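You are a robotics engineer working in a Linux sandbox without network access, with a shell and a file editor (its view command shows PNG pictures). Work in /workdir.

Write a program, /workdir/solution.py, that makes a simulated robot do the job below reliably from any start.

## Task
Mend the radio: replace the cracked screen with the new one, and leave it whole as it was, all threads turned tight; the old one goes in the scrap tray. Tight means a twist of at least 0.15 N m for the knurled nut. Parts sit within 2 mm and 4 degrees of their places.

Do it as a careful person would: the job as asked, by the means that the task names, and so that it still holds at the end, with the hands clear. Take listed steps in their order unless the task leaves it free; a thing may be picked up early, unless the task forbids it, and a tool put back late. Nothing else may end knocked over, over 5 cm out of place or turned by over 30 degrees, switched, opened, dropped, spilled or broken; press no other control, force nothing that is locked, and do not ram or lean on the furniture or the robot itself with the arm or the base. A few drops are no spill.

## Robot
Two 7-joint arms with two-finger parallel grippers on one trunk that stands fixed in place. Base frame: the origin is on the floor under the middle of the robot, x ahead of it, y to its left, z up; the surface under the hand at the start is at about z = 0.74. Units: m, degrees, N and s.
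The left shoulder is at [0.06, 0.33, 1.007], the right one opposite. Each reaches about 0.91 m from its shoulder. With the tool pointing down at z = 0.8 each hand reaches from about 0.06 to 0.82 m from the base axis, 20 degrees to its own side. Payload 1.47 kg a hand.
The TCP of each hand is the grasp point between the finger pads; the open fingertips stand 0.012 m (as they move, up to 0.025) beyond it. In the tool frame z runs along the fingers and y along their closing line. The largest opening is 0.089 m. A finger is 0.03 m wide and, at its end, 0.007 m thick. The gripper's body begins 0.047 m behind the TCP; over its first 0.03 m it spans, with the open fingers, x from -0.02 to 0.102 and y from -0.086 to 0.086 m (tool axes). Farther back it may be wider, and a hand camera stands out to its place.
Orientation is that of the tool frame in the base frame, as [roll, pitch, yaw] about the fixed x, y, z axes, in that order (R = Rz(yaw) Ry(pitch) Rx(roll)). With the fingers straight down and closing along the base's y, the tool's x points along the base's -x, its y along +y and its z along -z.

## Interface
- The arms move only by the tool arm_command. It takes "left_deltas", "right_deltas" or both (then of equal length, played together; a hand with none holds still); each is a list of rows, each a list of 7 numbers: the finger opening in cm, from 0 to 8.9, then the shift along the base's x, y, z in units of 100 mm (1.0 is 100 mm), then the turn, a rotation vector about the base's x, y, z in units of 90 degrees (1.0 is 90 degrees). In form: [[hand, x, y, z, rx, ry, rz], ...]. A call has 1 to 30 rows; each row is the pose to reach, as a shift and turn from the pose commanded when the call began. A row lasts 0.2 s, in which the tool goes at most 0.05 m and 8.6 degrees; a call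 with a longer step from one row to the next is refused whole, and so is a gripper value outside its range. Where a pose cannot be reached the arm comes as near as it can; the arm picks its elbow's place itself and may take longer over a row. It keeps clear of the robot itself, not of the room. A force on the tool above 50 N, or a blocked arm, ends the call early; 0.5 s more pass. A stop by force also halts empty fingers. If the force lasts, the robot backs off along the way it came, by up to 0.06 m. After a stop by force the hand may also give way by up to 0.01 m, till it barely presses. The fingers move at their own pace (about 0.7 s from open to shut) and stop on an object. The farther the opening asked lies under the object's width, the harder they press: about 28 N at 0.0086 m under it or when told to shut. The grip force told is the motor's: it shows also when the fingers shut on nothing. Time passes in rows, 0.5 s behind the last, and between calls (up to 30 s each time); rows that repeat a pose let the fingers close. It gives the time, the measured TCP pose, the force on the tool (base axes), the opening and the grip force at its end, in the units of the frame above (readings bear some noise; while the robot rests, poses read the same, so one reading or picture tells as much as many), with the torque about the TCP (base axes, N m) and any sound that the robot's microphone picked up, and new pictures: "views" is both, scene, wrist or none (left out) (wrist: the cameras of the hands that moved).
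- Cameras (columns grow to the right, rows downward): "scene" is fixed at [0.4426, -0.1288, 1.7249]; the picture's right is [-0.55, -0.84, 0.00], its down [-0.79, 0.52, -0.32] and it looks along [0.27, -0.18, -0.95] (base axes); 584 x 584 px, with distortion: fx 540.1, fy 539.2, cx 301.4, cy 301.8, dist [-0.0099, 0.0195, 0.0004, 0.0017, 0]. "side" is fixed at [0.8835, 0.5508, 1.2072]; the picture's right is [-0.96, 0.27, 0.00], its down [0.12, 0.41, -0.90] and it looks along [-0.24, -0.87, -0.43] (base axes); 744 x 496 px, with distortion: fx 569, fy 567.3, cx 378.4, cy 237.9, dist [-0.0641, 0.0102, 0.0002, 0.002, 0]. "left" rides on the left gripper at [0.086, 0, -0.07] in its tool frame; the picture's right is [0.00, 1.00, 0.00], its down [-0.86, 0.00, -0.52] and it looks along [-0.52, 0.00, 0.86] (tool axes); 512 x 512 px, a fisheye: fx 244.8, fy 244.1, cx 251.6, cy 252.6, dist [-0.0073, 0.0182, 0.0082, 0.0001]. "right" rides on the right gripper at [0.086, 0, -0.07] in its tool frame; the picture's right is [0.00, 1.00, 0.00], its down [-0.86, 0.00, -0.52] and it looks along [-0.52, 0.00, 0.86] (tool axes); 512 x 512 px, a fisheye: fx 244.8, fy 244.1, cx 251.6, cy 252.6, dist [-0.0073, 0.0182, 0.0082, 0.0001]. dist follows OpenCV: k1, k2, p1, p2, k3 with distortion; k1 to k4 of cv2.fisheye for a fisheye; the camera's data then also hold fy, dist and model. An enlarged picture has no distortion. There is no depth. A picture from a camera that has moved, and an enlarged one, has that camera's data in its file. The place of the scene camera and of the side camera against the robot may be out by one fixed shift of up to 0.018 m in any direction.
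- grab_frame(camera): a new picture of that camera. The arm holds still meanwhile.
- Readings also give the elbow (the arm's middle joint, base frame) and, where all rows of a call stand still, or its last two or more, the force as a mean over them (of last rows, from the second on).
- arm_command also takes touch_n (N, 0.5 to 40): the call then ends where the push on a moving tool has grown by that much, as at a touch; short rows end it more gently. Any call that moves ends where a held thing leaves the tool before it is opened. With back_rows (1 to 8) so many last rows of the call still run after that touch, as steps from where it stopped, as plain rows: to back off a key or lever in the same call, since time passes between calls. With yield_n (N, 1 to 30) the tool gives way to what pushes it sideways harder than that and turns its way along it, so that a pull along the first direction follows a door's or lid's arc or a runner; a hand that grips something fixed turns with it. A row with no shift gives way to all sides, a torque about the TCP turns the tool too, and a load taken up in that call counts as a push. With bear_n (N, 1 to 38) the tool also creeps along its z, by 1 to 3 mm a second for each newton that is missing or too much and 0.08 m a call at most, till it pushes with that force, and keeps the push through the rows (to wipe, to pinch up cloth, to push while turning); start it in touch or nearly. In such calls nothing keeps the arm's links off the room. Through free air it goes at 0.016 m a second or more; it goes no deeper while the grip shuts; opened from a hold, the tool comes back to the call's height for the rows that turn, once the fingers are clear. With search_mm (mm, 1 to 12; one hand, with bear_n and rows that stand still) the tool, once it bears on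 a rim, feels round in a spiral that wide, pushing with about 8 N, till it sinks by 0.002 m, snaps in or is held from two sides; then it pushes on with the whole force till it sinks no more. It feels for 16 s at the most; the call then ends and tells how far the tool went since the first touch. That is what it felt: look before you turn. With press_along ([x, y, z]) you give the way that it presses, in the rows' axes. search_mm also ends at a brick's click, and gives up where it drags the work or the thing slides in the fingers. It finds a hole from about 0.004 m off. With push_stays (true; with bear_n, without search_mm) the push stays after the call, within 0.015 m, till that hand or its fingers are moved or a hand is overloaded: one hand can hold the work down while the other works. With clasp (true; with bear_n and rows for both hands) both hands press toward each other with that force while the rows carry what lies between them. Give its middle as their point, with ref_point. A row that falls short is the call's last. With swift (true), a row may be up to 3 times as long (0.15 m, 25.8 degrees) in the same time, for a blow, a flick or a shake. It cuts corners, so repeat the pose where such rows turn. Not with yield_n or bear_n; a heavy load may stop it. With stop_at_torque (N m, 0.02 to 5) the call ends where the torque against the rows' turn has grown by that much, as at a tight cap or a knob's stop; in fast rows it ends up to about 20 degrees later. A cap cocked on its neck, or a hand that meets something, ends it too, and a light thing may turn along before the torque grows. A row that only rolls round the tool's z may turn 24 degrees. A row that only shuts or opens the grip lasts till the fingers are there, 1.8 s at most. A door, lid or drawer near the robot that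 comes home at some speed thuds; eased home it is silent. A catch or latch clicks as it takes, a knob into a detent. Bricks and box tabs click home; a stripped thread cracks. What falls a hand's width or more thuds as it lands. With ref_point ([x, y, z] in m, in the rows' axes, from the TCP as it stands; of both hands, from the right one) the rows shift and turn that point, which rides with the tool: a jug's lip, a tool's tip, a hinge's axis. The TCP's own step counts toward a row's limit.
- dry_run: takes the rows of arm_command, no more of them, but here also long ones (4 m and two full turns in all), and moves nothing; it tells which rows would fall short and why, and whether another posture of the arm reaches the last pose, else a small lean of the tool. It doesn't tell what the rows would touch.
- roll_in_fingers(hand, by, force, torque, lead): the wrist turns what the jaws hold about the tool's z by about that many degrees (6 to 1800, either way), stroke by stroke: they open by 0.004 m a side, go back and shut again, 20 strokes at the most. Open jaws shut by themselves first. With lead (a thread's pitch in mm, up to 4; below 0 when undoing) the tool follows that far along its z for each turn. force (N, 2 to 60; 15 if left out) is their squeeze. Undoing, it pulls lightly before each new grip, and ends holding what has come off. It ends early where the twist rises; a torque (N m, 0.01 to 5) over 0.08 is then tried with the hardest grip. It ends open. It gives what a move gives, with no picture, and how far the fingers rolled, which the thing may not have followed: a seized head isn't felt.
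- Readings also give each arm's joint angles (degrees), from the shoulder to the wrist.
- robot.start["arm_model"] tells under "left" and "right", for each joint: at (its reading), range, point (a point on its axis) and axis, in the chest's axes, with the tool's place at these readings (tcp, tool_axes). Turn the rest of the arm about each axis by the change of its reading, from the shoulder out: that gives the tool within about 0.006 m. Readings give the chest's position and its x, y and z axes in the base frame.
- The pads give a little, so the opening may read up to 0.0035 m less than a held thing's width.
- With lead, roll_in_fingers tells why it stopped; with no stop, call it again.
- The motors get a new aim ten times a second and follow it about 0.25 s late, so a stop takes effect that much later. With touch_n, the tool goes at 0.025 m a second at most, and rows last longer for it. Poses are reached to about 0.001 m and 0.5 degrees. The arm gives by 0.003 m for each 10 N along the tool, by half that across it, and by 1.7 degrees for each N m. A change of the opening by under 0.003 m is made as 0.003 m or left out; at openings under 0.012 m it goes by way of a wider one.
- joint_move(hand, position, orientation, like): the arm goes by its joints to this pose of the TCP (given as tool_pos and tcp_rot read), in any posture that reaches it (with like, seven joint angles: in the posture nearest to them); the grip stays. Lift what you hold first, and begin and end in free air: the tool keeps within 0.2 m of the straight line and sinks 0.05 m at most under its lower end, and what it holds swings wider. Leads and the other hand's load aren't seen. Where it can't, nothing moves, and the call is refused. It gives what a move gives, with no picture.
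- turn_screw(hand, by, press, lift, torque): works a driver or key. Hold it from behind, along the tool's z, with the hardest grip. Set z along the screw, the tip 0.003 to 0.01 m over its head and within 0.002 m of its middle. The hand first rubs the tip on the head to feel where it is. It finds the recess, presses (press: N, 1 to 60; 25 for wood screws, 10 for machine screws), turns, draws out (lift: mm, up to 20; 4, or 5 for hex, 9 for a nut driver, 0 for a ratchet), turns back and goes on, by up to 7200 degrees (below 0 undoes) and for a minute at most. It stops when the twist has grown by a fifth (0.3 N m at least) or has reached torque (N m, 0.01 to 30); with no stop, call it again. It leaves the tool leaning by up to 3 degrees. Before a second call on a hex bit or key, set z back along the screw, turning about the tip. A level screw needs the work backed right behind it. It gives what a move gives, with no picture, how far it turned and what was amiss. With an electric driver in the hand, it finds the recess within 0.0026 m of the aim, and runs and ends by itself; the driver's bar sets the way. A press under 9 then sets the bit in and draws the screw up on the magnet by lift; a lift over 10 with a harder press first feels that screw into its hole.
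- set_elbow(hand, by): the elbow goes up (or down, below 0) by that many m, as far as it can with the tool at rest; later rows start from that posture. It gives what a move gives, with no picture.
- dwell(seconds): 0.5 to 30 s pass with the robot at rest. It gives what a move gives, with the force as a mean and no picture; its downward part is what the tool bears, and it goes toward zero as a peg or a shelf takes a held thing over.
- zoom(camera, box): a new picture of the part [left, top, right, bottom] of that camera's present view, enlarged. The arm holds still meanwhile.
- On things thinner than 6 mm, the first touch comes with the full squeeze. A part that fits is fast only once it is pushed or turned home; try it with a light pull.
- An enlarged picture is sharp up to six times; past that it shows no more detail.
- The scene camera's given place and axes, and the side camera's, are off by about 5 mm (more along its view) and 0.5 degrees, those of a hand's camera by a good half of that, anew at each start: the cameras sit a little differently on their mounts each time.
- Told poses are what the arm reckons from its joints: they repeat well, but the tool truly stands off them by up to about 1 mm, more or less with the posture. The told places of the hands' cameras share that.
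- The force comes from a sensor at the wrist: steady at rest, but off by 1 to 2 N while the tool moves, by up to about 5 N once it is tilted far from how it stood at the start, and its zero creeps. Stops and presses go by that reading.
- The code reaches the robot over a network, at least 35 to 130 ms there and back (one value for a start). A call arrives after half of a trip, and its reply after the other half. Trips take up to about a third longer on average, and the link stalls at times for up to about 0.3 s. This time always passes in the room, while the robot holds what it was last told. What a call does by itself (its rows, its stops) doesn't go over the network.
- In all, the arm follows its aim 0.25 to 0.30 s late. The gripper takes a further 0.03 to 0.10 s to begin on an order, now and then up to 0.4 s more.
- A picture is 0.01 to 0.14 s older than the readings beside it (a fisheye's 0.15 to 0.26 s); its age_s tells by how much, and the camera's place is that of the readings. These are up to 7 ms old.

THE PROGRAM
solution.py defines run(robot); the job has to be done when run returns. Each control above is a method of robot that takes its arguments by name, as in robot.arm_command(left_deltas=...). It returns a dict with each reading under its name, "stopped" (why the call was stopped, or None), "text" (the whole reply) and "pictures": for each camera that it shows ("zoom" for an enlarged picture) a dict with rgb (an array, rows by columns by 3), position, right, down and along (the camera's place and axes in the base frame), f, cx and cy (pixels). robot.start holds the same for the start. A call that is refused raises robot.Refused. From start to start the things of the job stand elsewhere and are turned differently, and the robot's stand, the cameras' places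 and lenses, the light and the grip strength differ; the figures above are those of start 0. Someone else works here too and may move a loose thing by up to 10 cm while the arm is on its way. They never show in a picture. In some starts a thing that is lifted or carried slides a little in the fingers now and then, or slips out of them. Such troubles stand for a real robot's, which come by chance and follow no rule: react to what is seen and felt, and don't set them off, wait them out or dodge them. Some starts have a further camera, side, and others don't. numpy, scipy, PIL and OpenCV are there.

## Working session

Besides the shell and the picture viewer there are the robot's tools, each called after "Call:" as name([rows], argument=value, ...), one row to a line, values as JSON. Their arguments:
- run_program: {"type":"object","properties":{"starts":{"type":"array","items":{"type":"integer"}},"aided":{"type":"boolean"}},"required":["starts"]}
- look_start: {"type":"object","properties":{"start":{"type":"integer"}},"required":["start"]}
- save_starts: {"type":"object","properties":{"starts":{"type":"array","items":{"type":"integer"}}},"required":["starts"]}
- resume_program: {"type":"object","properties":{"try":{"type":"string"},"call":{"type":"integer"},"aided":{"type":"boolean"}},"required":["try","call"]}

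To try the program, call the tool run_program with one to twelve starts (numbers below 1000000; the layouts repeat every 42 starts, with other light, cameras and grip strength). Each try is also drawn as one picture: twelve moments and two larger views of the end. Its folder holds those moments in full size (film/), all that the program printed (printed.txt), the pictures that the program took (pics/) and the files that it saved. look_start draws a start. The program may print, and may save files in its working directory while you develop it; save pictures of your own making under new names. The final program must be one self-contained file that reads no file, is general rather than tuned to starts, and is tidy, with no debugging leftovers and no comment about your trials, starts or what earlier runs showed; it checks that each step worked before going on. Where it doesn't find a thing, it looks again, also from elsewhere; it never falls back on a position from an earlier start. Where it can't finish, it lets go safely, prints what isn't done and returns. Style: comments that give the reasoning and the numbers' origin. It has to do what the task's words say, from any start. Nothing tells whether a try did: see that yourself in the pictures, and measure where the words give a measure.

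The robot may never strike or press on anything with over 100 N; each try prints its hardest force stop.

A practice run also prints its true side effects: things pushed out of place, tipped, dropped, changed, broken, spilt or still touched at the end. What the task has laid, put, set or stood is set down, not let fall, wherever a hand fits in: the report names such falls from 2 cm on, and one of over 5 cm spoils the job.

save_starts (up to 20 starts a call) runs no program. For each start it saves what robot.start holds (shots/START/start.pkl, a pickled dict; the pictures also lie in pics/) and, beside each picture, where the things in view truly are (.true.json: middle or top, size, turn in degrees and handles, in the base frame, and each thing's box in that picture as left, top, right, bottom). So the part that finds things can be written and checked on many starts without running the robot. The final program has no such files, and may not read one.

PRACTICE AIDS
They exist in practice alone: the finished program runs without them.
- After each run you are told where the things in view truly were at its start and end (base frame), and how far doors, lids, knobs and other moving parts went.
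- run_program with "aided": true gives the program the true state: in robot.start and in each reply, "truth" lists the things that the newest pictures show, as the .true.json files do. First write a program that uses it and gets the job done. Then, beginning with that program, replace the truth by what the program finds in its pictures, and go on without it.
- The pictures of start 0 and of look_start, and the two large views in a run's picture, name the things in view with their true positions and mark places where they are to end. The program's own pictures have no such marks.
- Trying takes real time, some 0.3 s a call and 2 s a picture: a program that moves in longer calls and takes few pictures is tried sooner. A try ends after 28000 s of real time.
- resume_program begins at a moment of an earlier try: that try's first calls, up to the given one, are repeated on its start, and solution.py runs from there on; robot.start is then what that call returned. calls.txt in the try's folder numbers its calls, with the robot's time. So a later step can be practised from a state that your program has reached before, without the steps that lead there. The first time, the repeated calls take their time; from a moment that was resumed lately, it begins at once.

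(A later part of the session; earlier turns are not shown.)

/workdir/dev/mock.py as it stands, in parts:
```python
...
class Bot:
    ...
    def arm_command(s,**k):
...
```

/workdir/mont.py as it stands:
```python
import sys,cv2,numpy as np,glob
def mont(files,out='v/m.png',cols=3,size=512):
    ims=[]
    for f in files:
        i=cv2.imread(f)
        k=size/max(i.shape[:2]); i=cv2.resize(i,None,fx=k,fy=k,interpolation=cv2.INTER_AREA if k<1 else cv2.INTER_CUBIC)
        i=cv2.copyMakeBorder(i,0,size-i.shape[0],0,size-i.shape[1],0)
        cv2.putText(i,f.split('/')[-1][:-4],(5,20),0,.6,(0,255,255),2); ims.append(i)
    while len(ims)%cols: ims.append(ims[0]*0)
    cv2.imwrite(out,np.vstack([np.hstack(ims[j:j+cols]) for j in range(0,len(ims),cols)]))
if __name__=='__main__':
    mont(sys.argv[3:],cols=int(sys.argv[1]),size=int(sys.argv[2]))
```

```bash
cd /workdir && python lg.py 020_start11 205 275 175 | grep -v "set_fingers\|fit \|hold " | sed -E 's/ F \[[^]]*\] Mz [-0-9.]+ w [0-9.]+//'; head -c 1500 runs/020_start11/calls.txt
```

```text
[345.4 #205] r move 7 [0 0 0 54.9 0 0 0] -> [633.2 -158.3 847.7] [-179.9 -0.1 41.7] j 34.5 -36.3 |
[345.4 #205] spot cracked screen (590.0 135.0 740.0 | 0.0 0.0 0.0)
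[349.0 #206] r move 15 [0 -42.03 292.55 0 0.12 -0.08 -61.95] -> [591 134.3 847.9] [-179.9 -0.2 -20.1] j 62.0 52.2 |
[350.6 #208] r move 4 [0 -0.07 0.1 -0.07 0.02 -0.01 0.04] -> [591.1 134.2 847.9] [-179.9 -0.2 -20.1] j 62.0 52.2 |
[353.8 #209] r move 13 [0 -0.06 0.11 -64.02 0.01 0.02 0] {touch_n: 4} -> [591 134.3 783.9] [-179.9 -0.2 -20.1] j 66.1 50.5 |
[356.2 #210] r move 11 [0 0 0 -20 0 0 -0] {touch_n: 2.5} -> [591.4 135 772] [180.0 -0.2 -20.1] j 67.2 50.5 | stopped in row 9 : TOUCH
[357.4 #211] r move 5 [0 0 0 -8.17 0 0 -0] {touch_n: 2.5} -> [591.4 135 772] [-179.9 -0.2 -20.1] j 67.2 50.6 | stopped in row 3 : TOUCH
[359.9 #213] r move 4 [5 0 0 72 0 0 0] -> [591.5 134.7 843.6] [180.0 -0.2 -20.1] j 62.7 51.9 |
[364.5 #214] r move 20 [5 -260.89 -584.57 206 0.02 0.19 -55.77] -> [329.9 -449.9 1049.1] [179.9 0.0 -75.8] j -55.3 88.5 |
[368.1 #215] l move 15 [8.88 222.49 -301.16 -201 -0.01 -0.08 95.83] -> [552.7 148.9 849.4] [-180.0 0.0 -20.1] j 18.5 -0.4 |
[369.9 #217] l move 5 [5 37.8 -13.69 -5.12 0 0 0.36] -> [590.3 135 844] [-180.0 0.0 -20.1] j 25.9 -0.5 |
[373.5 #218] l move 15 [5 0.01 0.05 -72 0 0 0.09] {touch_n: 5} -> [590.7 135.2 772.4] [180.0 0.0 -19.6] j 33.1 -0.1 |
[375.6 #220] l move 2 [0 0 0 0 0 0 0] -> [590.2 135.4 772.4] [180.0 0.1 -19.6] j 33.0 -0.1 |
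[378.3 #222] l move 10 [0 0 0 76.4 0 0 0] -> [590.2 135.5 848.3] [180.0 0.1 -19.6] j 25.5 0.1 |
[381.1 #223] l move 11 [0 125.57 126.88 0 0.02 0.1 13.84] -> [715.8 262.3 848.2] [179.8 0.1 -5.9] j 44.6 -2.4 |
[382.7 #225] l move 4 [0 -1.14 -0.06 0.06 0.06 -0.01 -0.03] -> [714.8 262.1 848.3] [179.8 0.1 -5.9] j 44.3 -2.4 |
[384.3 #227] l move 4 [0 3.6 -0.39 0.01 -0.12 -0.35 -0.04] -> [718.3 261.1 848.5] [179.8 -0.3 -5.9] j 44.9 -2.3 |
[387.5 #228] l move 13 [0 0.01 0.17 -60.04 0.02 0.01 -0.03] {touch_n: 4} -> [718.2 261.9 788.6] [179.8 -0.3 -5.9] j 49.3 -2.5 |
[389.9 #229] l move 11 [0 0 0 -20 0 0 -0] {touch_n: 2.5} -> [718.4 261.9 776.8] [179.8 -0.2 -5.9] j 50.4 -2.5 | stopped in row 9 (left hand): 
[391.0 #230] l move 5 [0 0 0 -8.42 0 0 -0] {touch_n: 2.5} -> [718.4 261.9 776.8] [179.8 -0.2 -5.9] j 50.4 -2.5 | stopped in row 3 (left hand):
[393.6 #232] l move 4 [5 0 0 67.2 0 0 0] -> [718.8 261.8 843.4] [179.8 -0.3 -5.9] j 45.3 -2.2 |
[395.2 #233] l move 5 [5 -42.74 3.85 9 0.17 0.25 0.02] -> [675.7 265.5 852.3] [179.8 0.2 -5.9] j 35.6 -2.2 |
done: put the cracked screen in the scrap tray
[398.8 #235] l move 14 [5 -345.64 184.48 197.21 0.07 -0.05 27.72] -> [330.1 450.2 1049.8] [179.8 0.1 21.6] j -37.7 7.4 |
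[402.4 #236] r move 15 [5 319.04 254.33 -143.73 0.03 -0.02 88.69] -> [648.6 -195.5 906.4] [-179.9 -0.1 12.8] j -49.8 26.1 |
[404.8 #238] r move 8 [5 73.2 165.08 -62.12 3.15 -9.48 11.47] -> [722.3 -30.1 843.6] [180.0 -9.9 24.3] j -69.9 22.7 |
[409.3 #240] r move 19 [5 -392.15 -419.61 206.12 2.06 10.43 -70.8] -> [329.7 -449.6 1049.5] [180.0 0.0 -46.6] j -63.5 67.3 |
[413.7 #241] l move 19 [5 392.01 -433.13 -205.94 -0.26 -10.31 -46.89] -> [721.3 17.5 844] [180.0 -10.0 -25.2] j 54.3 2.9 |
[415.7 #243] l move 6 [5 43.23 -19.56 0 -5.12 -8.61 -10.93] -> [765.1 -1.9 844.3] [-179.7 -20.0 -36.2] j 59.7 -9.8 |
[419.3 #244] l move 15 [5 -0.02 -0.17 -70.12 -0.07 0.05 -0.04] {touch_n: 5} -> [765.3 -2.7 773.5] [-179.7 -20.0 -36.2] j 66.1 -9.9 |
[421.5 #246] l move 2 [0 0 0 0 0 0 0] -> [765.5 -2.6 773.9] [-179.7 -20.0 -36.2] j 66.0 -9.9 |
[424.3 #248] l move 10 [0 0 0 75.93 0 0 0] -> [764.8 -2.6 849.1] [-179.7 -20.0 -36.2] j 59.5 -9.8 |
[424.3 #248] spot new screen (560.0 70.0 740.0 | 0.0 0.0 0.0)
[427.5 #249] l move 13 [0 -210.25 68.7 0 0.3 0.01 75.02] -> [555 66 849.8] [-179.7 -20.0 38.7] j 23.5 83.7 |
[429.1 #251] l move 4 [0 -0.03 0.05 0.08 0.05 -0.03 -0.03] -> [555.1 66 849.8] [-179.7 -20.0 38.6] j 23.5 83.7 |
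[432.3 #252] l move 13 [0 -0.08 0.07 -63.96 0.01 -0.01 0.02] {touch_n: 4} -> [555.2 66.6 785.9] [-179.7 -20.0 38.6] j 30.8 85.6 |
[434.7 #253] l move 11 [0 0 0 -20 0 0 -0] {touch_n: 2.5} -> [555.5 66.2 773.2] [-179.7 -20.0 38.6] j 32.4 86.0 | stopped in row 9 (left hand)
[435.8 #254] l move 4 [0 0 0 -7.25 0 0 -0] {touch_n: 2.5} -> [555.4 66.2 773.2] [-179.7 -20.0 38.6] j 32.4 86.0 | stopped in row 3 (left han
[438.3 #256] l move 4 [5 0 0 70.8 0 0 0] -> [554.8 66.6 844.5] [-179.7 -20.0 38.6] j 23.9 83.9 |
[442.1 #257] l move 16 [5 -224.82 383.78 206 -20.5 5.82 68.41] -> [330.4 450.1 1049.9] [-179.8 0.0 107.7] j -46.8 110.4 |
[446.4 #258] r move 18 [5 198.86 494.89 -200.85 0 0 85.3] -> [528.9 45.3 848.7] [179.9 -0.1 38.6] j -54.1 29.0 |
[448.8 #260] r move 5 [5 33.16 26.66 -4.91 0 0.04 -0.36] -> [560.8 69.4 843.5] [-179.8 -0.3 38.5] j -79.2 32.4 |
[449.6 #261] r move 4 [5 1.17 2.36 0.5 -0.34 0.11 -0.22] -> [560.7 69.5 843.4] [-179.8 -0.3 38.5] j -79.2 32.4 |
[451.0 #262] r move 4 [5 1.27 2.26 0.6 -0.34 0.11 -0.22] -> [560.7 69.5 843.4] [-179.8 -0.3 38.5] j -79.2 32.4 |
[453.9 #263] r move 11 [5 88.34 -264.77 62.6 -0.31 0.19 -25.62] -> [649.6 -194.7 906.1] [179.9 -0.1 12.5] j -73.5 35.6 |
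[456.8 #265] r move 10 [5 -118.47 241.86 -57.03 0.01 0.04 25.9] -> [530.7 46.7 849.4] [179.9 -0.3 38.5] j -77.9 37.0 |
[459.0 #267] r move 5 [5 31.17 24.95 -5.12 -0.03 0.09 -0.28] -> [561.1 69.7 844.4] [-180.0 -0.4 38.1] j -79.1 32.8 |
[459.8 #268] r move 4 [5 0.79 1.99 -0.4 -0.25 0.31 0.24] -> [560.9 69.8 844.3] [-180.0 -0.4 38.1] j -79.1 32.8 |
[461.4 #269] r move 4 [5 0.99 1.89 -0.3 -0.25 0.31 0.24] -> [561 69.6 844.4] [-180.0 -0.4 38.1] j -80.9 33.0 |
[464.2 #270] r move 11 [5 88.07 -264.36 61.6 -0.17 0.36 -25.17] -> [649.9 -193 905.7] [-179.9 0.5 13.2] j -76.4 35.2 |
[467.0 #272] r move 10 [5 -118.65 240.93 -56.91 0.04 -0.15 25.66] -> [531 48.2 848.8] [-179.8 0.3 39.0] j -79.8 36.3 |
[468.2 #274] r move 5 [5 31.08 25.1 -4.94 0.01 -0.11 -0.43] -> [557.1 69.1 844] [-179.8 0.5 38.6] j -78.6 32.4 |
[469.0 #275] r move 4 [5 4.74 3.15 0 0.15 -0.52 -0.25] -> [559 69.2 844.7] [179.8 -0.1 38.5] j -77.5 32.4 |
1 3.2 s arm_command
2 6.2 s arm_command
3 6.3 s grab_frame
4 12.6 s arm_command
5 12.7 s zoom
6 17.2 s arm_command
7 17.2 s zoom
8 17.4 s grab_frame
9 21.5 s arm_command
10 21.6 s zoom
11 21.8 s grab_frame
12 23.4 s arm_command
13 23.5 s zoom
14 23.7 s grab_frame
15 27.8 s arm_command
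16 27.9 s zoom
17 28.1 s grab_frame
18 31.8 s arm_command
19 31.9 s grab_frame
20 38.4 s arm_command
21 38.5 s zoom
22 43.5 s arm_command
23 43.8 s grab_frame
24 48.9 s arm_command
25 49.1 s zoom
26 51.5 s arm_command
27 51.6 s zoom
28 53.5 s arm_command
29 55.7 s arm_command
30 57.1 s arm_command
31 59.1 s arm_command
32 60.3 s arm_command
33 63.6 s arm_command
34 64.8 s arm_command
35 65.6 s arm_command
36 66.6 s arm_command
37 70.0 s arm_command
38 70.9 s arm_command
39 72.3 s arm_command
40 75.5 s arm_command
41 76.7 s arm_command
42 77.5 s arm_command
43 78.5 s arm_command
44 81.8 s arm_command
45 82.6 s arm_command
46 83.6 s arm_command
47 86.8 s arm_command
48 88.0 s arm_command
49 88.9 s arm_command
50 89.9 s arm_command
51 93.3 s arm_command
52 94.2 s arm_command
53 95.6 s arm_command
54 98.8 s arm_command
55 100.0 s arm_command
56 100.9 s arm_command
57 102.3 s arm_command
58 105.5 s arm_command
59 106.4 s arm_command
60 107.4 s arm_command
61 110.7 s arm_command
62 111.9 s arm_command
63 112.7 s arm_command
64 113.7 s arm_command
65 117.0 s arm_command
66 117.8 s arm_command
67 118.8 s arm_command
68 122.0 s arm_command
69 123.2 s arm_command
70 124.1 s arm_command
71 125.1 s arm_comm
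```

```bash
cd /workdir && grep -h "take_hold" runs/020_start*/printed.txt | sed -E 's/ +/ /g' | awk '{ $1=""; print }' | sed -E 's/take_hold \([^)]*\)//; s/pic.*//' | paste - - | cut -c1-170; python mont.py 3 512 runs/020_start37/f0434.jpg runs/020_start37/f0497.jpg runs/020_start37/f0517.jpg
```

```text
 293.7 #171] fit PLATE  d (0.2 0.1 0.0 | 0.0 0.0 0.1) q 0.73 	 293.7 #171] fit PLATE  d (0.1 -0.1 -0.7 | -0.2 -0.1 -0.0) q 0.97 
 287.0 #171] fit PLATE  d (-0.3 -0.2 0.0 | 0.0 0.0 -0.0) q 0.98 	 287.0 #171] fit PLATE  d (-0.0 -0.0 -0.1 | -0.1 -0.1 0.0) q 0.98 
 314.8 #187] fit FRAME  d (-0.0 -0.5 0.0 | 0.0 0.0 0.0) q 0.85 	 314.8 #187] fit FRAME  d (0.3 0.0 0.1 | -0.2 -0.6 0.2) q 0.86 
 345.2 #205] fit SCREEN  d (-0.6 -0.3 0.0 | 0.0 0.0 -0.1) q 0.99 	 345.2 #205] fit SCREEN  d (-0.5 -0.0 -0.6 | -0.0 0.2 0.1) q 0.99 
 399.0 #238] fit SCREEN  d (0.1 -0.2 0.0 | 0.0 0.0 0.3) q 1.00 	 399.0 #238] fit SCREEN  d (0.5 -0.0 -0.4 | -0.1 -0.2 -0.1) q 1.00 
 430.1 #257] fit FRAME  d (0.3 -0.2 0.0 | 0.0 0.0 0.1) q 0.80 	 430.1 #257] fit FRAME  d (-0.1 -0.1 -0.3 | -0.0 -0.4 0.1) q 0.80 
 460.4 #276] fit PLATE  d (0.0 0.1 0.0 | 0.0 0.0 0.0) q 0.98 	 460.4 #276] fit PLATE  d (-0.0 -0.0 0.0 | -0.1 -0.0 0.0) q 0.98 
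 489.4 #295] fit NUT  d (-0.1 -0.3 0.0 | 0.0 0.0 0.0) q 1.00 	 489.4 #295] fit NUT  d (-0.8 -0.6 -0.8 | -0.3 0.0 -0.0) q 1.00 
 604.0 #356] fit NUT  d (-0.3 -0.2 0.0 | 0.0 0.0 0.0) q 1.00 	 604.0 #356] fit NUT  d (-0.8 0.3 -0.8 | 1.6 0.0 0.0) q 1.00 
 286.9 #170] fit PLATE  d (0.2 -0.4 0.0 | 0.0 0.0 -0.2) q 0.98 	 286.9 #170] fit PLATE  d (-0.0 -0.0 -0.0 | -0.0 -0.0 -0.0) q 0.98 
 313.8 #186] fit FRAME  d (1.3 0.0 0.0 | 0.0 0.0 -0.4) q 0.72 	 313.8 #186] fit FRAME  d (-0.6 -0.1 0.3 | -0.1 1.2 0.1) q 0.87 
 343.2 #204] fit SCREEN  d (0.8 -0.1 0.0 | 0.0 0.0 -0.2) q 0.99 	 343.2 #204] fit SCREEN  d (0.7 0.1 -0.7 | 0.0 -0.2 0.0) q 1.00 
 375.6 #221] fit SCREEN  d (-0.5 0.4 0.0 | 0.0 0.0 0.1) q 0.52 	 375.6 #221] fit SCREEN  d (-2.9 -0.6 3.9 | 0.2 0.1 0.0) q 0.79 
 421.5 #247] fit SCREEN  d (1.3 0.2 0.0 | 0.0 0.0 0.0) q 0.50 	 421.5 #247] fit SCREEN  d (-0.8 -0.4 3.9 | 0.2 -0.4 0.0) q 1.00 
 280.9 #170] fit PLATE  d (-0.1 0.2 0.0 | 0.0 0.0 -0.0) q 0.98 	 280.9 #170] fit PLATE  d (-0.0 -0.0 0.0 | -0.1 -0.0 0.0) q 0.98 
 309.1 #186] fit FRAME  d (0.1 -0.4 0.0 | 0.0 0.0 -0.0) q 0.86 	 309.1 #186] fit FRAME  d (-0.6 0.2 0.6 | -0.1 0.6 -0.3) q 0.94 
 340.4 #204] fit SCREEN  d (0.8 0.1 0.0 | 0.0 0.0 -0.1) q 1.00 	 340.4 #204] fit SCREEN  d (0.0 0.0 0.2 | 0.1 -0.2 0.0) q 0.99 
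 375.2 #221] fit SCREEN  d (-1.0 -1.8 0.0 | 0.0 0.0 0.1) q 0.50 	 375.2 #221] fit SCREEN  d (-0.3 -0.5 -3.8 | 0.1 -1.0 -0.0) q 1.00 
 412.9 #244] fit SCREEN  d (-0.1 -0.2 0.0 | 0.0 0.0 -0.1) q 1.00 	 412.9 #244] fit SCREEN  d (-0.1 -0.0 0.0 | -0.0 0.2 0.0) q 1.00 
 443.3 #263] fit FRAME  d (0.2 -0.1 0.0 | 0.0 0.0 0.1) q 0.85 	 443.3 #263] fit FRAME  d (-0.2 0.0 0.2 | -0.0 0.4 -0.1) q 0.88 
 474.1 #284] fit PLATE  d (-0.4 0.1 0.0 | 0.0 0.0 -0.0) q 0.98 	 474.1 #284] fit PLATE  d (0.1 0.0 0.1 | -0.1 0.1 -0.0) q 0.97 
 511.7 #304] fit NUT  d (-1.5 -1.7 0.0 | 0.0 0.0 0.0) q 1.00 	 511.7 #304] fit NUT  d (0.6 0.2 0.5 | -0.8 -0.5 0.0) q 1.00 
 561.2 #335] fit NUT  d (1.5 -0.2 0.0 | 0.0 0.0 -0.0) q 1.00 	 561.2 #335] fit NUT  d (-0.1 -0.2 0.0 | -2.3 -0.2 0.0) q 1.00 
 610.8 #366] fit NUT  d (-0.3 0.0 0.0 | 0.0 0.0 -0.0) q 1.00 	 610.8 #366] fit NUT  d (-0.7 0.4 -0.7 | 0.0 0.1 0.0) q 1.00 
 729.7 #431] fit NUT  d (-2.8 -0.4 0.0 | 0.0 0.0 -0.0) q 1.00 	 729.7 #431] fit NUT  d (0.8 0.0 0.6 | 0.7 -0.4 -0.0) q 1.00 
 779.2 #463] fit NUT  d (1.2 -0.6 0.0 | 0.0 0.0 -0.0) q 1.00 	 779.2 #463] fit NUT  d (0.2 -0.0 -0.1 | 1.0 -0.5 -0.0) q 1.00 
 827.7 #494] fit NUT  d (-0.4 0.5 0.0 | 0.0 0.0 0.0) q 1.00 	 827.7 #494] fit NUT  d (0.3 1.2 -1.1 | 0.2 -1.1 -0.0) q 1.00 
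 858.3 #514] fit NUT  d (0.4 0.1 0.0 | 0.0 0.0 0.0) q 1.00 	 858.3 #514] fit NUT  d (-0.4 1.2 -1.2 | 0.2 1.8 0.0) q 1.00 
```

View /workdir/v/m.png

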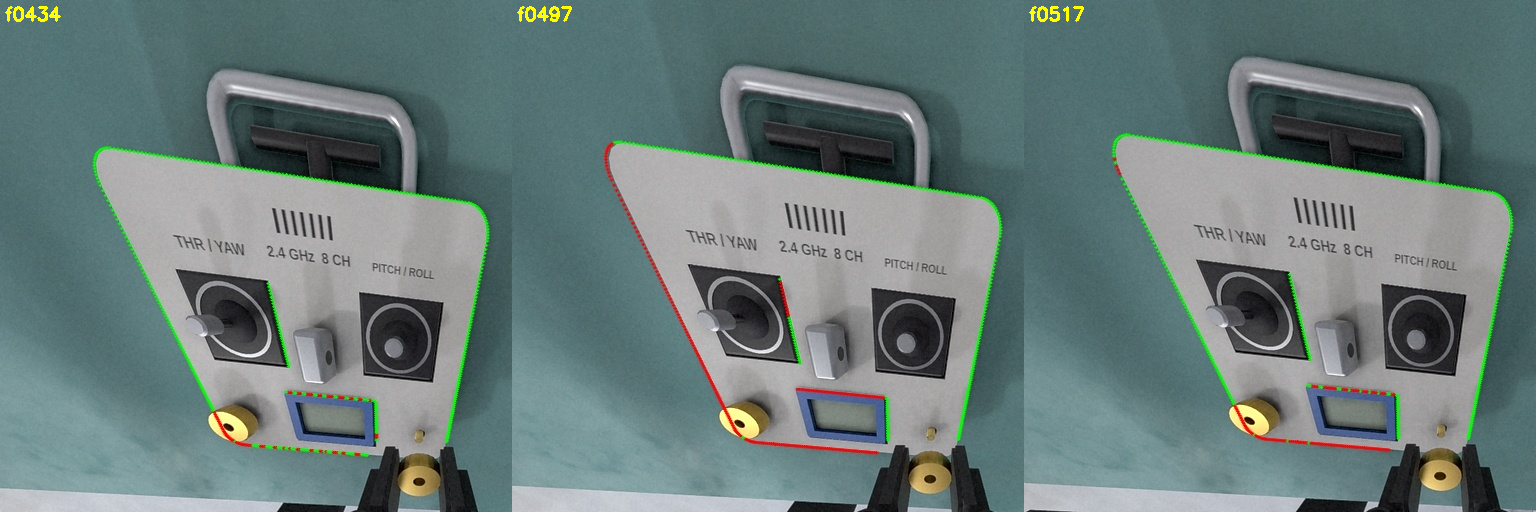

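```bash
cd /workdir && python lg.py 020_start0 164 182 420; tail -5 runs/020_start0/printed.txt | cut -c1-300; ls runs/020_start0 | grep -v "^[fv]0"; ls runs/020_start0/film | head -20; cat shots/0/pics/*scene.true.json | head -60
```

```text
[284.4 #164] r move 4 [4 0 0 75.7 0 0 0] -> [575.7 -521.1 844.1] [-179.7 0.2 -52.8] F [0.7 0.4 -0.2] Mz 0.01 w 0.04 j -65.1 -6.5 |
done: unscrew the right nut
[287.1 #165] r move 10 [4 24.51 195.37 78 -0.13 -0.13 53.05] -> [600.4 -325.7 922.3] [-179.9 0.1 0.1] F [0.5 0.3 0.1] Mz 0.01 w 0.04 j -56.5 -35.3 |
[287.1 #166] fit PLATE recognise (615.7 -325.7 765.0 | 0.0 0.0 -62.8) d (0.1 0.4 -1.0 | 0.0 0.0 -0.0) q 1.00 pic 166
[289.3 #167] r move 7 [3.5 18.91 1.95 -78.09 -0.02 -0.04 26.85] -> [619.6 -323.7 843.3] [-179.9 0.3 27.3] F [0.6 0.3 0.0] Mz 0.0 w 0.0352 j -58.5 -62.0 |
[291.4 #168] r move 7 [3.5 -0.1 -0.04 -33.79 0.01 -0.09 -0.03] {touch_n: 5} -> [619.3 -324 810.2] [-179.9 0.3 27.3] F [0.5 0.0 0.0] Mz 0.0 w 0.0352 j -60.6 -63.0 |
[292.6 #169] r set_fingers 1 [0 0 0 0 0 0 0] -> [619.4 -324.3 810.2] [179.9 -0.1 27.3] F [0.6 0.3 0.3] Mz -0.02 w 0.0141 j -60.5 -63.2 |
[293.7 #170] r move 2 [0 0 0 0 0 0 0] -> [619.4 -324.3 810.2] [179.9 -0.1 27.3] F [0.6 0.0 0.3] Mz -0.03 w 0.0141 j -60.5 -63.2 |
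[293.7 #171] fit PLATE take_hold (615.9 -325.8 766.0 | 0.0 0.0 -62.7) d (0.2 0.1 0.0 | 0.0 0.0 0.1) q 0.73 pic 171
[293.7 #171] fit PLATE take_hold (615.9 -325.9 765.3 | -0.2 -0.1 -62.7) d (0.1 -0.1 -0.7 | -0.2 -0.1 -0.0) q 0.97 pic 171
[296.0 #172] r move 7 [0 0 0 50.19 0 0 0] -> [619.8 -324.1 860.8] [180.0 0.0 27.3] F [0.8 0.3 -0.1] Mz 0.0 w 0.0126 j -57.7 -61.8 |
[296.6 #173] r move 14 [0 -80.76 -244.72 0.01 -0.04 -0.13 0.11] -> [617.4 -329.5 860.5] [180.0 0.0 27.3] F [0.8 0.2 -0.1] Mz 0.0 w 0.0 j -57.5 -62.4 | stopped in row 1 : the held thing left the tool; 
take out the face plate: the face plate slipped out of the fingers
[297.9 #174] r set_fingers 1 [4 0 0 0 0 0 0] -> [617.4 -329.4 860.4] [-179.9 0.0 27.3] F [0.7 0.4 -0.2] Mz 0.01 w 0.04 j -57.5 -62.4 |
[299.9 #175] r move 7 [4 -18.61 -1.4 35.5 0 0 -27.4] -> [598.9 -330.9 896.3] [180.0 -0.2 0.1] F [0.5 0.6 -0.1] Mz -0.01 w 0.04 j -57.2 -36.6 |
[299.9 #176] fit PLATE recognise (615.6 -333.1 739.4 | 0.0 0.0 -62.7) d (2.8 0.6 -0.6 | 0.0 0.0 -0.1) q 0.29 pic 176
[299.9 #176] fit PLATE recognise (620.1 -330.5 740.2 | 0.0 0.0 -62.7) d (0.7 2.3 0.2 | 0.0 0.0 0.3) q 0.44 pic 176
[299.9 #176] fit PLATE recognise (620.1 -330.5 740.2 | 0.0 0.0 117.3) d (-0.7 -2.3 0.2 | 0.0 0.0 0.3) q 0.50 pic 176
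[299.9 #176] fit PLATE recognise (569.0 -226.7 740.0 | 0.0 0.0 148.8) d (-2.4 -6.3 -0.0 | 0.0 0.0 -1.2) q 0.03 pic 176
[299.9 #176] fit PLATE recognise (562.1 -234.9 739.9 | 0.0 0.0 -28.0) d (0.6 -4.3 -0.1 | 0.0 0.0 2.0) q 0.03 pic 176
[302.2 #177] r move 5 [4 -0.03 0 49.91 0 0.06 -0.06] -> [598.6 -331.2 945.8] [-180.0 -0.1 -0.4] F [0.7 0.6 -0.4] Mz -0.01 w 0.04 j -54.7 -34.6 |
[304.6 #179] r move 5 [4 -7.94 -1.85 -49.94 0 0.03 -0.12] -> [591.1 -332.9 895.9] [180.0 0.2 -0.4] F [0.6 0.6 0.0] Mz 0.0 w 0.04 j -56.8 -36.7 |
[304.6 #180] fit PLATE recognise (604.0 -338.4 742.0 | 0.0 0.0 -62.7) d (4.1 -4.0 2.0 | 0.0 0.0 0.3) q 0.38 pic 180
[304.6 #180] fit PLATE recognise (621.0 -330.2 740.2 | 0.0 0.0 -62.7) d (-0.1 1.4 0.2 | 0.0 0.0 0.3) q 0.43 pic 180
[304.6 #180] fit PLATE recognise (621.0 -330.2 740.2 | 0.0 0.0 117.3) d (0.1 -1.4 0.2 | 0.0 0.0 0.3) q 0.50 pic 180
[304.6 #180] fit PLATE recognise (562.9 -229.0 739.9 | 0.0 0.0 151.6) d (0.8 -4.0 -0.1 | 0.0 0.0 -1.4) q 0.05 pic 180
[304.6 #180] fit PLATE recognise (561.2 -232.9 739.9 | 0.0 0.0 -24.1) d (-0.5 -0.2 -0.1 | 0.0 0.0 2.9) q 0.04 pic 180
[306.6 #181] r move 4 [4 15.14 2.65 0.03 0 -0.06 0.31] -> [605.6 -329.9 896.1] [180.0 0.1 0.1] F [0.5 0.3 -0.1] Mz 0.0 w 0.04 j -57.2 -35.8 |
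[306.6 #182] fit PLATE recognise (619.0 -330.6 740.1 | 0.0 0.0 117.3) d (0.6 2.0 0.1 | 0.0 0.0 0.0) q 0.49 pic 182
[306.6 #182] fit PLATE recognise (619.0 -330.6 739.9 | 0.0 0.0 -62.7) d (1.3 1.6 -0.1 | 0.0 0.0 0.3) q 0.42 pic 182
[306.6 #182] fit PLATE recognise (619.0 -330.6 740.1 | 0.0 0.0 117.3) d (-1.2 -1.6 0.1 | 0.0 0.0 0.3) q 0.49 pic 182
[306.6 #182] fit PLATE recognise (566.1 -227.8 740.1 | 0.0 0.0 142.2) d (-1.3 -3.7 0.1 | 0.0 0.0 -4.8) q 0.05 pic 182
[306.6 #182] fit PLATE recognise (567.1 -231.5 739.9 | 0.0 0.0 -36.4) d (4.1 1.1 -0.1 | 0.0 0.0 -3.4) q 0.05 pic 182
    [ 574.7 #340] l move 12 [   8.88  170.09 -300.    -49.94   10.26  -28.81  -38.3 ]  -> [499.8 149.7 999.7] [180.0, -30.2, 0.3] F [0.6, 1.6, -1.0] Mz -0.11 w 0.0888 j -25.9 16.3 | 
take out the face plate: the face plate is nowhere to be seen
not done: take out the face plate; take out the screen frame; put the cracked screen in the scrap tray; fit the new screen; fit the screen frame; fit the face plate; start the left nut; tighten the left nut; start the right nut; tighten the right nut
    [ 579.0 #342] l move 12 [   8.88 -169.94  300.09   50.09  -10.58   28.79   39.23]  -> [ 330.7  450.2 1049.9] [-179.9, -0.1, 40.1] F [0.9, 0.7, -0.3] Mz 0.02 w 0.0888 j -37.0 8.8 | 
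END clock 579.0 calls 342
calls.txt
film
film.png
pics
printed.txt
solution.py
spot0026.png
spot0087.png
spot0156.png
00_0s.png
01_33s.png
02_51s.png
03_88s.png
04_113s.png
05_160s.png
06_201s.png
07_281s.png
08_337s.png
09_459s.png
10_515s.png
11_579s.png
{"time_s": 0.0, "things": [{"name": "radio body", "centre": [0.633, -0.318, 0.773], "size": [0.17, 0.19, 0.066], "yaw": -63.0, "tilt": 0, "foot_top_z": [0.74, 0.806], "box": [279, 291, 387, 397]}, {"name": "new screen", "centre": [0.694, -0.12, 0.749], "size": [0.052, 0.032, 0.019], "yaw": -157.0, "tilt": 0, "foot_top_z": [0.74, 0.759], "box": [207, 349, 240, 379]}, {"name": "screen frame", "centre": [0.574, -0.348, 0.775], "size": [0.065, 0.045, 0.018], "yaw": -63.0, "tilt": 0, "foot_top_z": [0.766, 0.783], "box": [347, 328, 383, 367]}, {"name": "face plate", "centre": [0.615, -0.327, 0.783], "size": [0.17, 0.15, 0.034], "yaw": -63.0, "tilt": 0, "foot_top_z": [0.766, 0.8], "box": [286, 279, 399, 395]}, {"name": "knurled nut", "centre": [0.541, -0.293, 0.789], "size": [0.025, 0.024, 0.014], "yaw": -63.0, "tilt": 0, "foot_top_z": [0.782, 0.796], "box": [344, 370, 359, 385]}, {"name": "knurled nut", "centre": [0.6, -0.407, 0.789], "size": [0.025, 0.024, 0.014], "yaw": -63.0, "tilt": 0, "foot_top_z": [0.782, 0.796], "box": [378, 309, 392, 324]}, {"name": "cracked screen", "centre": [0.574, -0.348, 0.77], "size": [0.052, 0.032, 0.019], "yaw": -63.0, "tilt": 0, "foot_top_z": [0.761, 0.78], "box": [353, 333, 378, 361]}, {"name": "scrap", "top": [0.789, 0.009, 0.744], "size": [0.124, 0.094], "yaw": -90.0}, {"name": "scrap tray", "centre": [0.789, 0.009, 0.752], "size": [0.13, 0.1, 0.025], "yaw": -90.0, "tilt": 0, "foot_top_z": [0.74, 0.765], "box": [92, 318, 180, 399]}]}
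```

```bash
cd /workdir && cat > solution.py <<'E'
import numpy as np, cv2
def run(robot):
    def show(r, k=''):
        print(k, r['clock'], r['right_tool_pos'], r['right_ft_force'], r['right_moment'], r['right_grip_width'], r['right_gripper_force'], r['stopped'], r['text'].split('chest axes')[1].split('\n')[1:])
    show(robot.start) if 'right_tool_pos' in robot.start and 'chest axes' in robot.start['text'] else None
    for i in range(9):
        r = robot.arm_command(right_deltas=[[0, 0, 0, 0.07, 0, 0, 0]], views='wrist')
        show(r, i)
    for i in range(3):
        r = robot.arm_command(right_deltas=[[0, 0, 0, 0, 0, 0, 0]], views='wrist')
        show(r, i)
    for k in ('left', 'right'):
        print(k, r[k + '_joint angles'], r[k + '_elbow'])
    r = robot.arm_command(right_deltas=[[4, 0, 0, 0.3 * (i + 1), 0, 0, 0] for i in range(3)])
    show(r); print(r['right_joint angles'], r['right_elbow'])
    r = robot.set_elbow(hand='right', by=0.3)
    show(r); print(r['right_joint angles'], r['right_elbow'])
    r = robot.joint_move(hand='right', position=[0.55, -0.33, 0.95], orientation=[180, 0, 0], like=[0, 10, 0, 100, 0, 90, 0])
    show(r); print(r['right_joint angles'], r['right_elbow'])
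    r = robot.joint_move(hand='right', position=[0.33, -0.45, 1.05], orientation=[180, 0, -24], like=[-24, -30, 0, 100, 0, 90, 0])
    show(r); print(r['right_joint angles'], r['right_elbow'])
    r = robot.joint_move(hand='left', position=[0.55, 0.2, 0.95], orientation=[180, 0, -15], like=[15, 10, 0, 100, 0, 90, 0])
    print(r['text']); print(r['left_joint angles'], r['left_elbow'])
E
```

```text
(no output)
```

Call:
resume_program(try="020_start0", call=171)

```text
start 0: the program ran to its end; ended at 317 s after 17 calls; force stops 0; side effects: none; picture: runs/021_start0/film.png
truly, at the start (base frame, m): radio body middle [0.633, -0.318, 0.773], turned -63.0 degrees; new screen middle [0.694, -0.12, 0.749], turned -157.0 degrees; screen frame middle [0.574, -0.348, 0.775], turned -63.0 degrees; face plate middle [0.615, -0.327, 0.783], turned -63.0 degrees; knurled nut middle [0.541, -0.293, 0.789], turned -63.0 degrees; knurled nut middle [0.6, -0.407, 0.789], turned -63.0 degrees; cracked screen middle [0.574, -0.348, 0.77], turned -63.0 degrees; scrap top [0.789, 0.009, 0.744], turned -90.0 degrees; scrap tray middle [0.789, 0.009, 0.752], turned -90.0 degrees
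truly, at the end (base frame, m): radio body middle [0.633, -0.317, 0.773], turned -63.0 degrees; new screen middle [0.694, -0.12, 0.749], turned -157.0 degrees; screen frame middle [0.574, -0.347, 0.775], turned -63.0 degrees; face plate middle [0.615, -0.326, 0.783], turned -63.0 degrees; knurled nut middle [0.46, -0.201, 0.747], turned 22.0 degrees; knurled nut middle [0.575, -0.521, 0.747], turned 19.0 degrees; cracked screen middle [0.574, -0.347, 0.77], turned -63.0 degrees; scrap top [0.789, 0.009, 0.744], turned -90.0 degrees; scrap tray middle [0.789, 0.009, 0.752], turned -90.0 degrees
 0.1, -1.4] [-0.04, 0.1, 0.0] 0.0141 28.0 None []
4 298.2 [0.6197, -0.3241, 0.8447] [0.6, 0.3, -1.1] [-0.06, 0.08, 0.0] 0.0141 27.8 None []
5 299.1 [0.6194, -0.3241, 0.8519] [0.7, 0.3, -1.2] [-0.06, 0.1, -0.01] 0.0141 27.6 None []
6 299.9 [0.6198, -0.324, 0.8593] [0.8, 0.4, 0.0] [-0.07, 0.12, 0.0] 0.0126 1.5 None []
7 300.4 [0.6197, -0.3239, 0.8603] [0.7, 0.2, 0.0] [-0.03, 0.1, 0.0] 0.0 21.9 stopped in row 1 (right hand): the held thing left the tool; the commanded pose is now the measured one ['stopped in row 1 (right hand): the held thing left the tool; the commanded pose is now the measured one']
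8 301.3 [0.6196, -0.3234, 0.8668] [0.2, 0.5, -0.4] [-0.09, 0.05, 0.0] 0.0 21.8 None []
0 302.2 [0.6199, -0.3238, 0.8673] [0.4, 0.6, -0.4] [-0.09, 0.07, 0.0] 0.0 22.4 None []
1 303.1 [0.6199, -0.3238, 0.8673] [0.4, 0.6, -0.3] [-0.1, 0.07, 0.0] 0.0 22.5 None []
2 303.9 [0.6199, -0.3238, 0.8673] [0.4, 0.5, -0.5] [-0.09, 0.07, 0.0] 0.0 22.5 None []
left [-4.3, -37.9, -14.4, 135.3, -8.7, 81.6, -130.5] [-0.0802, 0.333, 1.2692]
right [-122.0, -57.4, 100.6, 99.3, 58.5, 76.2, -61.5] [0.237, -0.144, 1.157]
 305.2 [0.6194, -0.3244, 0.9574] [0.5, 0.4, -0.1] [-0.07, 0.07, 0.0] 0.04 0.0 None []
[-121.8, -51.3, 94.7, 92.4, 51.4, 84.9, -58.1] [0.226, -0.161, 1.1869]
 307.2 [0.6197, -0.3253, 0.9575] [0.8, 0.1, 0.2] [-0.05, 0.12, 0.0] 0.04 0.1 None []
[-170.4, -18.0, 169.4, 95.7, 3.4, 66.7, -29.0] [0.199, -0.316, 1.2701]
 311.4 [0.5499, -0.3302, 0.9496] [0.7, 0.5, 0.0] [-0.09, 0.11, 0.0] 0.04 0.0 None []
[-1.2, 4.8, 1.3, 114.2, -0.1, 61.1, 0.2] [0.1371, -0.3311, 1.295]
 313.4 [0.3303, -0.4495, 1.0501] [0.7, 0.5, 0.1] [-0.08, 0.11, 0.01] 0.04 0.1 None []
[-57.1, -40.7, 23.5, 134.9, 15.3, 83.5, -16.8] [-0.0061, -0.189, 1.2602]
clock: 316.8
left_tool_pos: [0.5499, 0.1994, 0.9502]
left_tcp_rot: [-179.8, -0.2, -15.0]
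left_ft_force: [0.2, 0.9, -0.5]
left_moment: [-0.14, 0.02, 0.0]
left_grip_width: 0.0888
left_gripper_force: 0.1
left_joint angles: [12.9, 7.8, 2.2, 110.4, -0.5, 61.7, 0.4]
left_elbow: [0.1488, 0.3081, 1.2901]
right_tool_pos: [0.3296, -0.4504, 1.05]
right_tcp_rot: [-180.0, 0.0, -23.8]
right_ft_force: [0.6, 0.4, -0.2]
right_moment: [-0.06, 0.1, 0.0]
right_grip_width: 0.04
right_gripper_force: 0.1
right_joint angles: [-57.1, -40.6, 23.5, 134.8, 15.2, 83.5, -16.9]
right_elbow: [-0.0061, -0.1892, 1.2609]
chest position: [0.0, 0.0001, 1.007]
chest axes: [[1.0, -0.0001, 0.0], [0.0001, 1.0, 0.0], [0.0, 0.0, 1.0]]
[12.9, 7.8, 2.2, 110.4, -0.5, 61.7, 0.4] [0.1488, 0.3081, 1.2901]
```

```bash
cd /workdir && python lg.py 020_start37 381 422 200 | grep -v set_fingers | sed -E 's/\[0 0 0 0 [-0-9. ]+ ([-0-9.]+)\]/\1/; s/stopped in row/row/' | tail -22; echo;  python lg.py 020_start37 545 568 200 | grep -v set_fingers | sed -E 's/\[0 0 0 0 [-0-9. ]+ ([-0-9.]+)\]/\1/; s/stopped in row/row/'; grep "PLATE recognise" runs/020_start37/printed.txt | cut -c1-90
```

```text
[650.2 #389] r roll 13 -300 {stop_at_torque: 0.2} -> [480.9 -171.4 815.6] [179.7 -0.1 -134.4] F [-1.8 1.7 -1.0] Mz -0.03 w 0.0247 j 32.6 124.2 |
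[655.2 #391] r roll 13 [4 0 0 0 0 0 300] -> [480.7 -171.6 815.6] [-180.0 0.1 165.8] F [-0.9 -0.3 -0.1] Mz 0.01 w 0.0401 j 11.1 -150.6 |
[660.2 #393] r roll 13 -300 {stop_at_torque: 0.2} -> [481.8 -171.3 815.6] [179.6 -0.1 -134.6] F [0.2 -0.6 -0.7] Mz -0.02 w 0.024 j 32.6 124.4 |
[665.2 #395] r roll 13 [4 0 0 0 0 0 300] -> [481.7 -171.3 816.1] [-179.9 0.3 165.7] F [-0.4 -0.1 -0.3] Mz 0.0 w 0.0401 j 11.1 -150.3 |
[669.4 #397] r roll 13 -300 {stop_at_torque: 0.2} -> [481 -171.4 814.9] [179.9 0.2 -134.5] F [-2.1 1.0 -0.1] Mz -0.02 w 0.0247 j 32.0 124.5 |
[673.6 #399] r roll 13 [4 0 0 0 0 0 300] -> [481.3 -171 815.6] [-179.9 0.0 165.7] F [-0.2 -0.1 -0.3] Mz 0.0 w 0.0396 j 11.4 -150.7 |
[678.1 #401] r roll 13 -300 {stop_at_torque: 0.2} -> [481.7 -170.8 815] [179.6 -0.1 -134.5] F [-0.3 0.2 -0.4] Mz -0.02 w 0.0247 j 31.2 125.3 |
[682.3 #403] r roll 13 [4 0 0 0 0 0 300] -> [481.5 -171 816.3] [-180.0 0.0 165.8] F [-0.3 0.3 -0.2] Mz 0.0 w 0.0401 j 11.2 -150.8 |
[689.9 #405] r roll 26 -300 {stop_at_torque: 0.2} -> [480.9 -171.4 815.4] [179.6 0.1 -134.6] F [0.0 -0.8 -0.9] Mz 0.02 w 0.0235 j 30.0 126.0 |
[695.0 #407] r roll 13 [4 0 0 0 0 0 300] -> [480.8 -171.2 815.2] [-180.0 0.0 165.8] F [-0.7 0.0 -0.5] Mz 0.0 w 0.0401 j 11.3 -150.8 |
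[702.0 #409] r roll 26 -300 {stop_at_torque: 0.2} -> [481.5 -171.2 815.1] [179.8 -0.1 -134.6] F [-0.3 0.7 -0.6] Mz 0.02 w 0.0247 j 29.9 126.5 |
[706.4 #411] r roll 13 [4 0 0 0 0 0 300] -> [481.6 -171.4 816] [-179.8 0.1 165.5] F [-0.1 0.1 -0.2] Mz -0.01 w 0.0396 j 11.2 -150.1 |
[709.6 #413] r roll 26 -300 {stop_at_torque: 0.2} -> [481.1 -171.1 815.4] [-179.8 0.0 87.5] F [-0.8 1.2 -0.4] Mz -0.12 w 0.0247 j 12.5 -75.2 | row 8 : the torque grew by the a
[710.4 #414] r roll 1 -6 -> [481.1 -171.2 815.4] [-179.8 0.0 82.2] F [-0.5 0.1 -0.4] Mz 0.16 w 0.0247 j 12.5 -70.2 |
[711.2 #415] r roll 1 -6 -> [481.1 -171.1 815.4] [-179.8 -0.1 76.0] F [-0.8 0.2 0.0] Mz 0.15 w 0.0247 j 12.6 -64.2 |
[712.0 #416] r roll 1 -6 -> [481.1 -171.1 815.4] [-179.8 -0.1 69.8] F [-0.3 -0.2 -0.2] Mz 0.06 w 0.0245 j 12.7 -58.2 |
[712.8 #417] r roll 1 -6 -> [481.2 -171.1 815.4] [-179.8 -0.1 63.9] F [-0.1 0.2 -0.5] Mz 0.09 w 0.024 j 12.8 -52.5 |
[713.7 #418] r roll 1 -6 -> [481.3 -170.9 815.5] [-179.8 -0.1 58.0] F [-0.7 0.3 -0.2] Mz 0.25 w 0.024 j 12.9 -46.8 |
[714.5 #419] r roll 1 -6 -> [481.2 -171.1 815.5] [-179.8 0.2 52.3] F [0.7 0.9 -0.4] Mz 0.3 w 0.024 j 13.1 -41.1 |
[715.3 #420] r roll 1 -6 -> [481.2 -171.2 815.5] [-179.8 0.3 46.4] F [-0.3 -0.2 -0.5] Mz 0.35 w 0.0245 j 13.3 -35.4 |
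done: tighten the left nut
[717.3 #422] r move 2 [4 0 0 28.6 0 0 0] -> [481.2 -171.6 843.8] [-179.8 0.3 45.8] F [-0.9 0.0 -0.6] Mz -0.02 w 0.0403 j 8.9 -31.4 |

[915.5 #545] r roll 13 -300 {stop_at_torque: 0.2} -> [474.3 -301.3 815.1] [179.9 0.0 -143.1] F [1.0 0.7 -2.4] Mz 0.0 w 0.0247 j -6.4 152.4 |
[920.5 #547] r roll 13 [4 0 0 0 0 0 300] -> [474.7 -300.6 816.5] [-179.9 0.3 157.2] F [-0.1 0.1 -0.7] Mz 0.01 w 0.0396 j -23.6 -126.9 |
[925.6 #549] r roll 13 -300 {stop_at_torque: 0.2} -> [474.6 -301.6 815.5] [-179.8 0.1 -143.2] F [1.3 1.2 -2.1] Mz -0.01 w 0.0247 j -6.0 152.2 |
[930.8 #551] r roll 13 [4 0 0 0 0 0 300] -> [474.8 -301.3 816.4] [-179.7 0.1 156.8] F [-0.1 0.2 -0.2] Mz 0.0 w 0.0401 j -23.2 -127.1 |
[935.2 #553] r roll 13 -300 {stop_at_torque: 0.2} -> [473.4 -301.7 814.9] [-179.9 -0.4 -143.4] F [-2.6 -1.7 -0.2] Mz 0.0 w 0.024 j -6.2 152.8 |
[939.5 #555] r roll 13 [4 0 0 0 0 0 300] -> [474.8 -301.5 816.5] [179.9 0.2 157.2] F [-0.2 0.0 -0.7] Mz 0.01 w 0.0401 j -22.1 -128.8 |
[947.0 #557] r roll 26 -300 {stop_at_torque: 0.2} -> [474.2 -301.4 815.4] [180.0 0.1 -143.2] F [1.1 0.7 -2.0] Mz 0.0 w 0.0245 j -5.9 151.9 |
[952.0 #559] r roll 13 [4 0 0 0 0 0 300] -> [474.1 -301.5 816.3] [-179.9 -0.1 157.2] F [-0.2 -0.3 -0.6] Mz 0.0 w 0.0396 j -20.7 -130.3 |
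[956.3 #561] r roll 26 -300 {stop_at_torque: 0.2} -> [474.3 -301.4 815.9] [-179.7 0.0 53.9] F [-0.4 0.2 -0.9] Mz -0.16 w 0.0235 j -9.9 -39.7 | row 11 : the torque grew by the 
[957.1 #562] r roll 1 -6 -> [474.5 -301.3 815.9] [-179.7 0.0 48.6] F [0.3 0.1 -0.7] Mz 0.16 w 0.024 j -9.7 -34.6 |
[957.9 #563] r roll 1 -6 -> [474.6 -301.3 815.9] [-179.7 0.0 42.8] F [0.7 -0.5 -0.5] Mz 0.24 w 0.024 j -9.6 -29.0 |
[958.7 #564] r roll 1 -6 -> [474.9 -301.1 816] [-179.7 0.0 37.0] F [0.7 -0.5 -1.1] Mz 0.39 w 0.0245 j -9.5 -23.4 |
[959.5 #565] r roll 1 -6 -> [474.2 -301.6 816] [-179.8 0.0 30.5] F [-0.3 0.3 0.6] Mz 0.24 w 0.0247 j -8.6 -18.1 |
done: tighten the right nut
[961.5 #567] r move 2 [4 0 0 28.1 0 0 0] -> [474.1 -301.1 843.5] [-179.8 0.0 30.0] F [-0.3 -0.5 -0.6] Mz 0.0 w 0.0396 j -1.8 -24.5 |
[964.4 #568] r move 11 [4 -144.3 -148.6 206 -0.25 -0.18 -36.36] -> [329.7 -449.8 1050] [-180.0 0.2 -5.9] F [-0.1 0.0 -0.7] Mz 0.0 w 0.0396 j 41.2 -36.1 |
END clock 964.4 calls 568
  [  13.3 #5] fit PLATE recognise (534.5 -231.6 772.7 | 0.0 0.0 -92.4) d (-4.4 6.5 6.7 | 0
  [  49.2 #27] fit PLATE recognise (531.8 -234.6 765.7 | 0.0 0.0 -92.1) d (3.1 -2.6 -0.3 |
  [ 162.1 #96] fit PLATE recognise (531.7 -234.1 766.1 | 0.0 0.0 -92.2) d (-0.5 -0.1 0.1 |
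  [ 274.7 #165] fit PLATE recognise (531.2 -234.5 766.1 | 0.0 0.0 -92.5) d (0.4 -0.5 0.1 |
  [ 467.1 #279] fit PLATE recognise (630.1 -470.5 740.5 | 0.0 0.0 -92.5) d (0.5 0.1 0.5 | 
  [ 501.3 #297] fit PLATE recognise (529.4 -236.7 766.3 | 0.0 0.0 -92.6) d (0.4 -0.3 0.3 |
  [ 551.4 #328] fit PLATE recognise (529.3 -236.6 766.1 | 0.0 0.0 -92.6) d (0.1 0.3 0.1 | 
  [ 601.0 #359] fit PLATE recognise (529.3 -236.8 766.1 | 0.0 0.0 -92.6) d (0.1 -0.0 0.1 |
  [ 637.8 #383] fit PLATE recognise (528.9 -237.1 766.0 | 0.0 0.0 -92.3) d (0.2 -0.5 0.0 |
  [ 719.5 #424] fit PLATE recognise (528.4 -237.6 766.0 | 0.0 0.0 -91.9) d (0.5 -0.5 -0.0 
  [ 768.8 #456] fit PLATE recognise (528.1 -237.6 765.5 | 0.0 0.0 -91.9) d (-0.2 -0.1 -0.5
  [ 817.7 #487] fit PLATE recognise (528.0 -237.4 765.3 | 0.0 0.0 -91.9) d (-0.4 0.1 -0.7 
  [ 848.1 #507] fit PLATE recognise (528.0 -237.7 765.4 | 0.0 0.0 -91.8) d (0.3 -0.0 -0.6 
  [ 884.5 #531] fit PLATE recognise (526.4 -239.2 765.2 | 0.0 0.0 -91.9) d (1.5 -1.6 -0.8 
```

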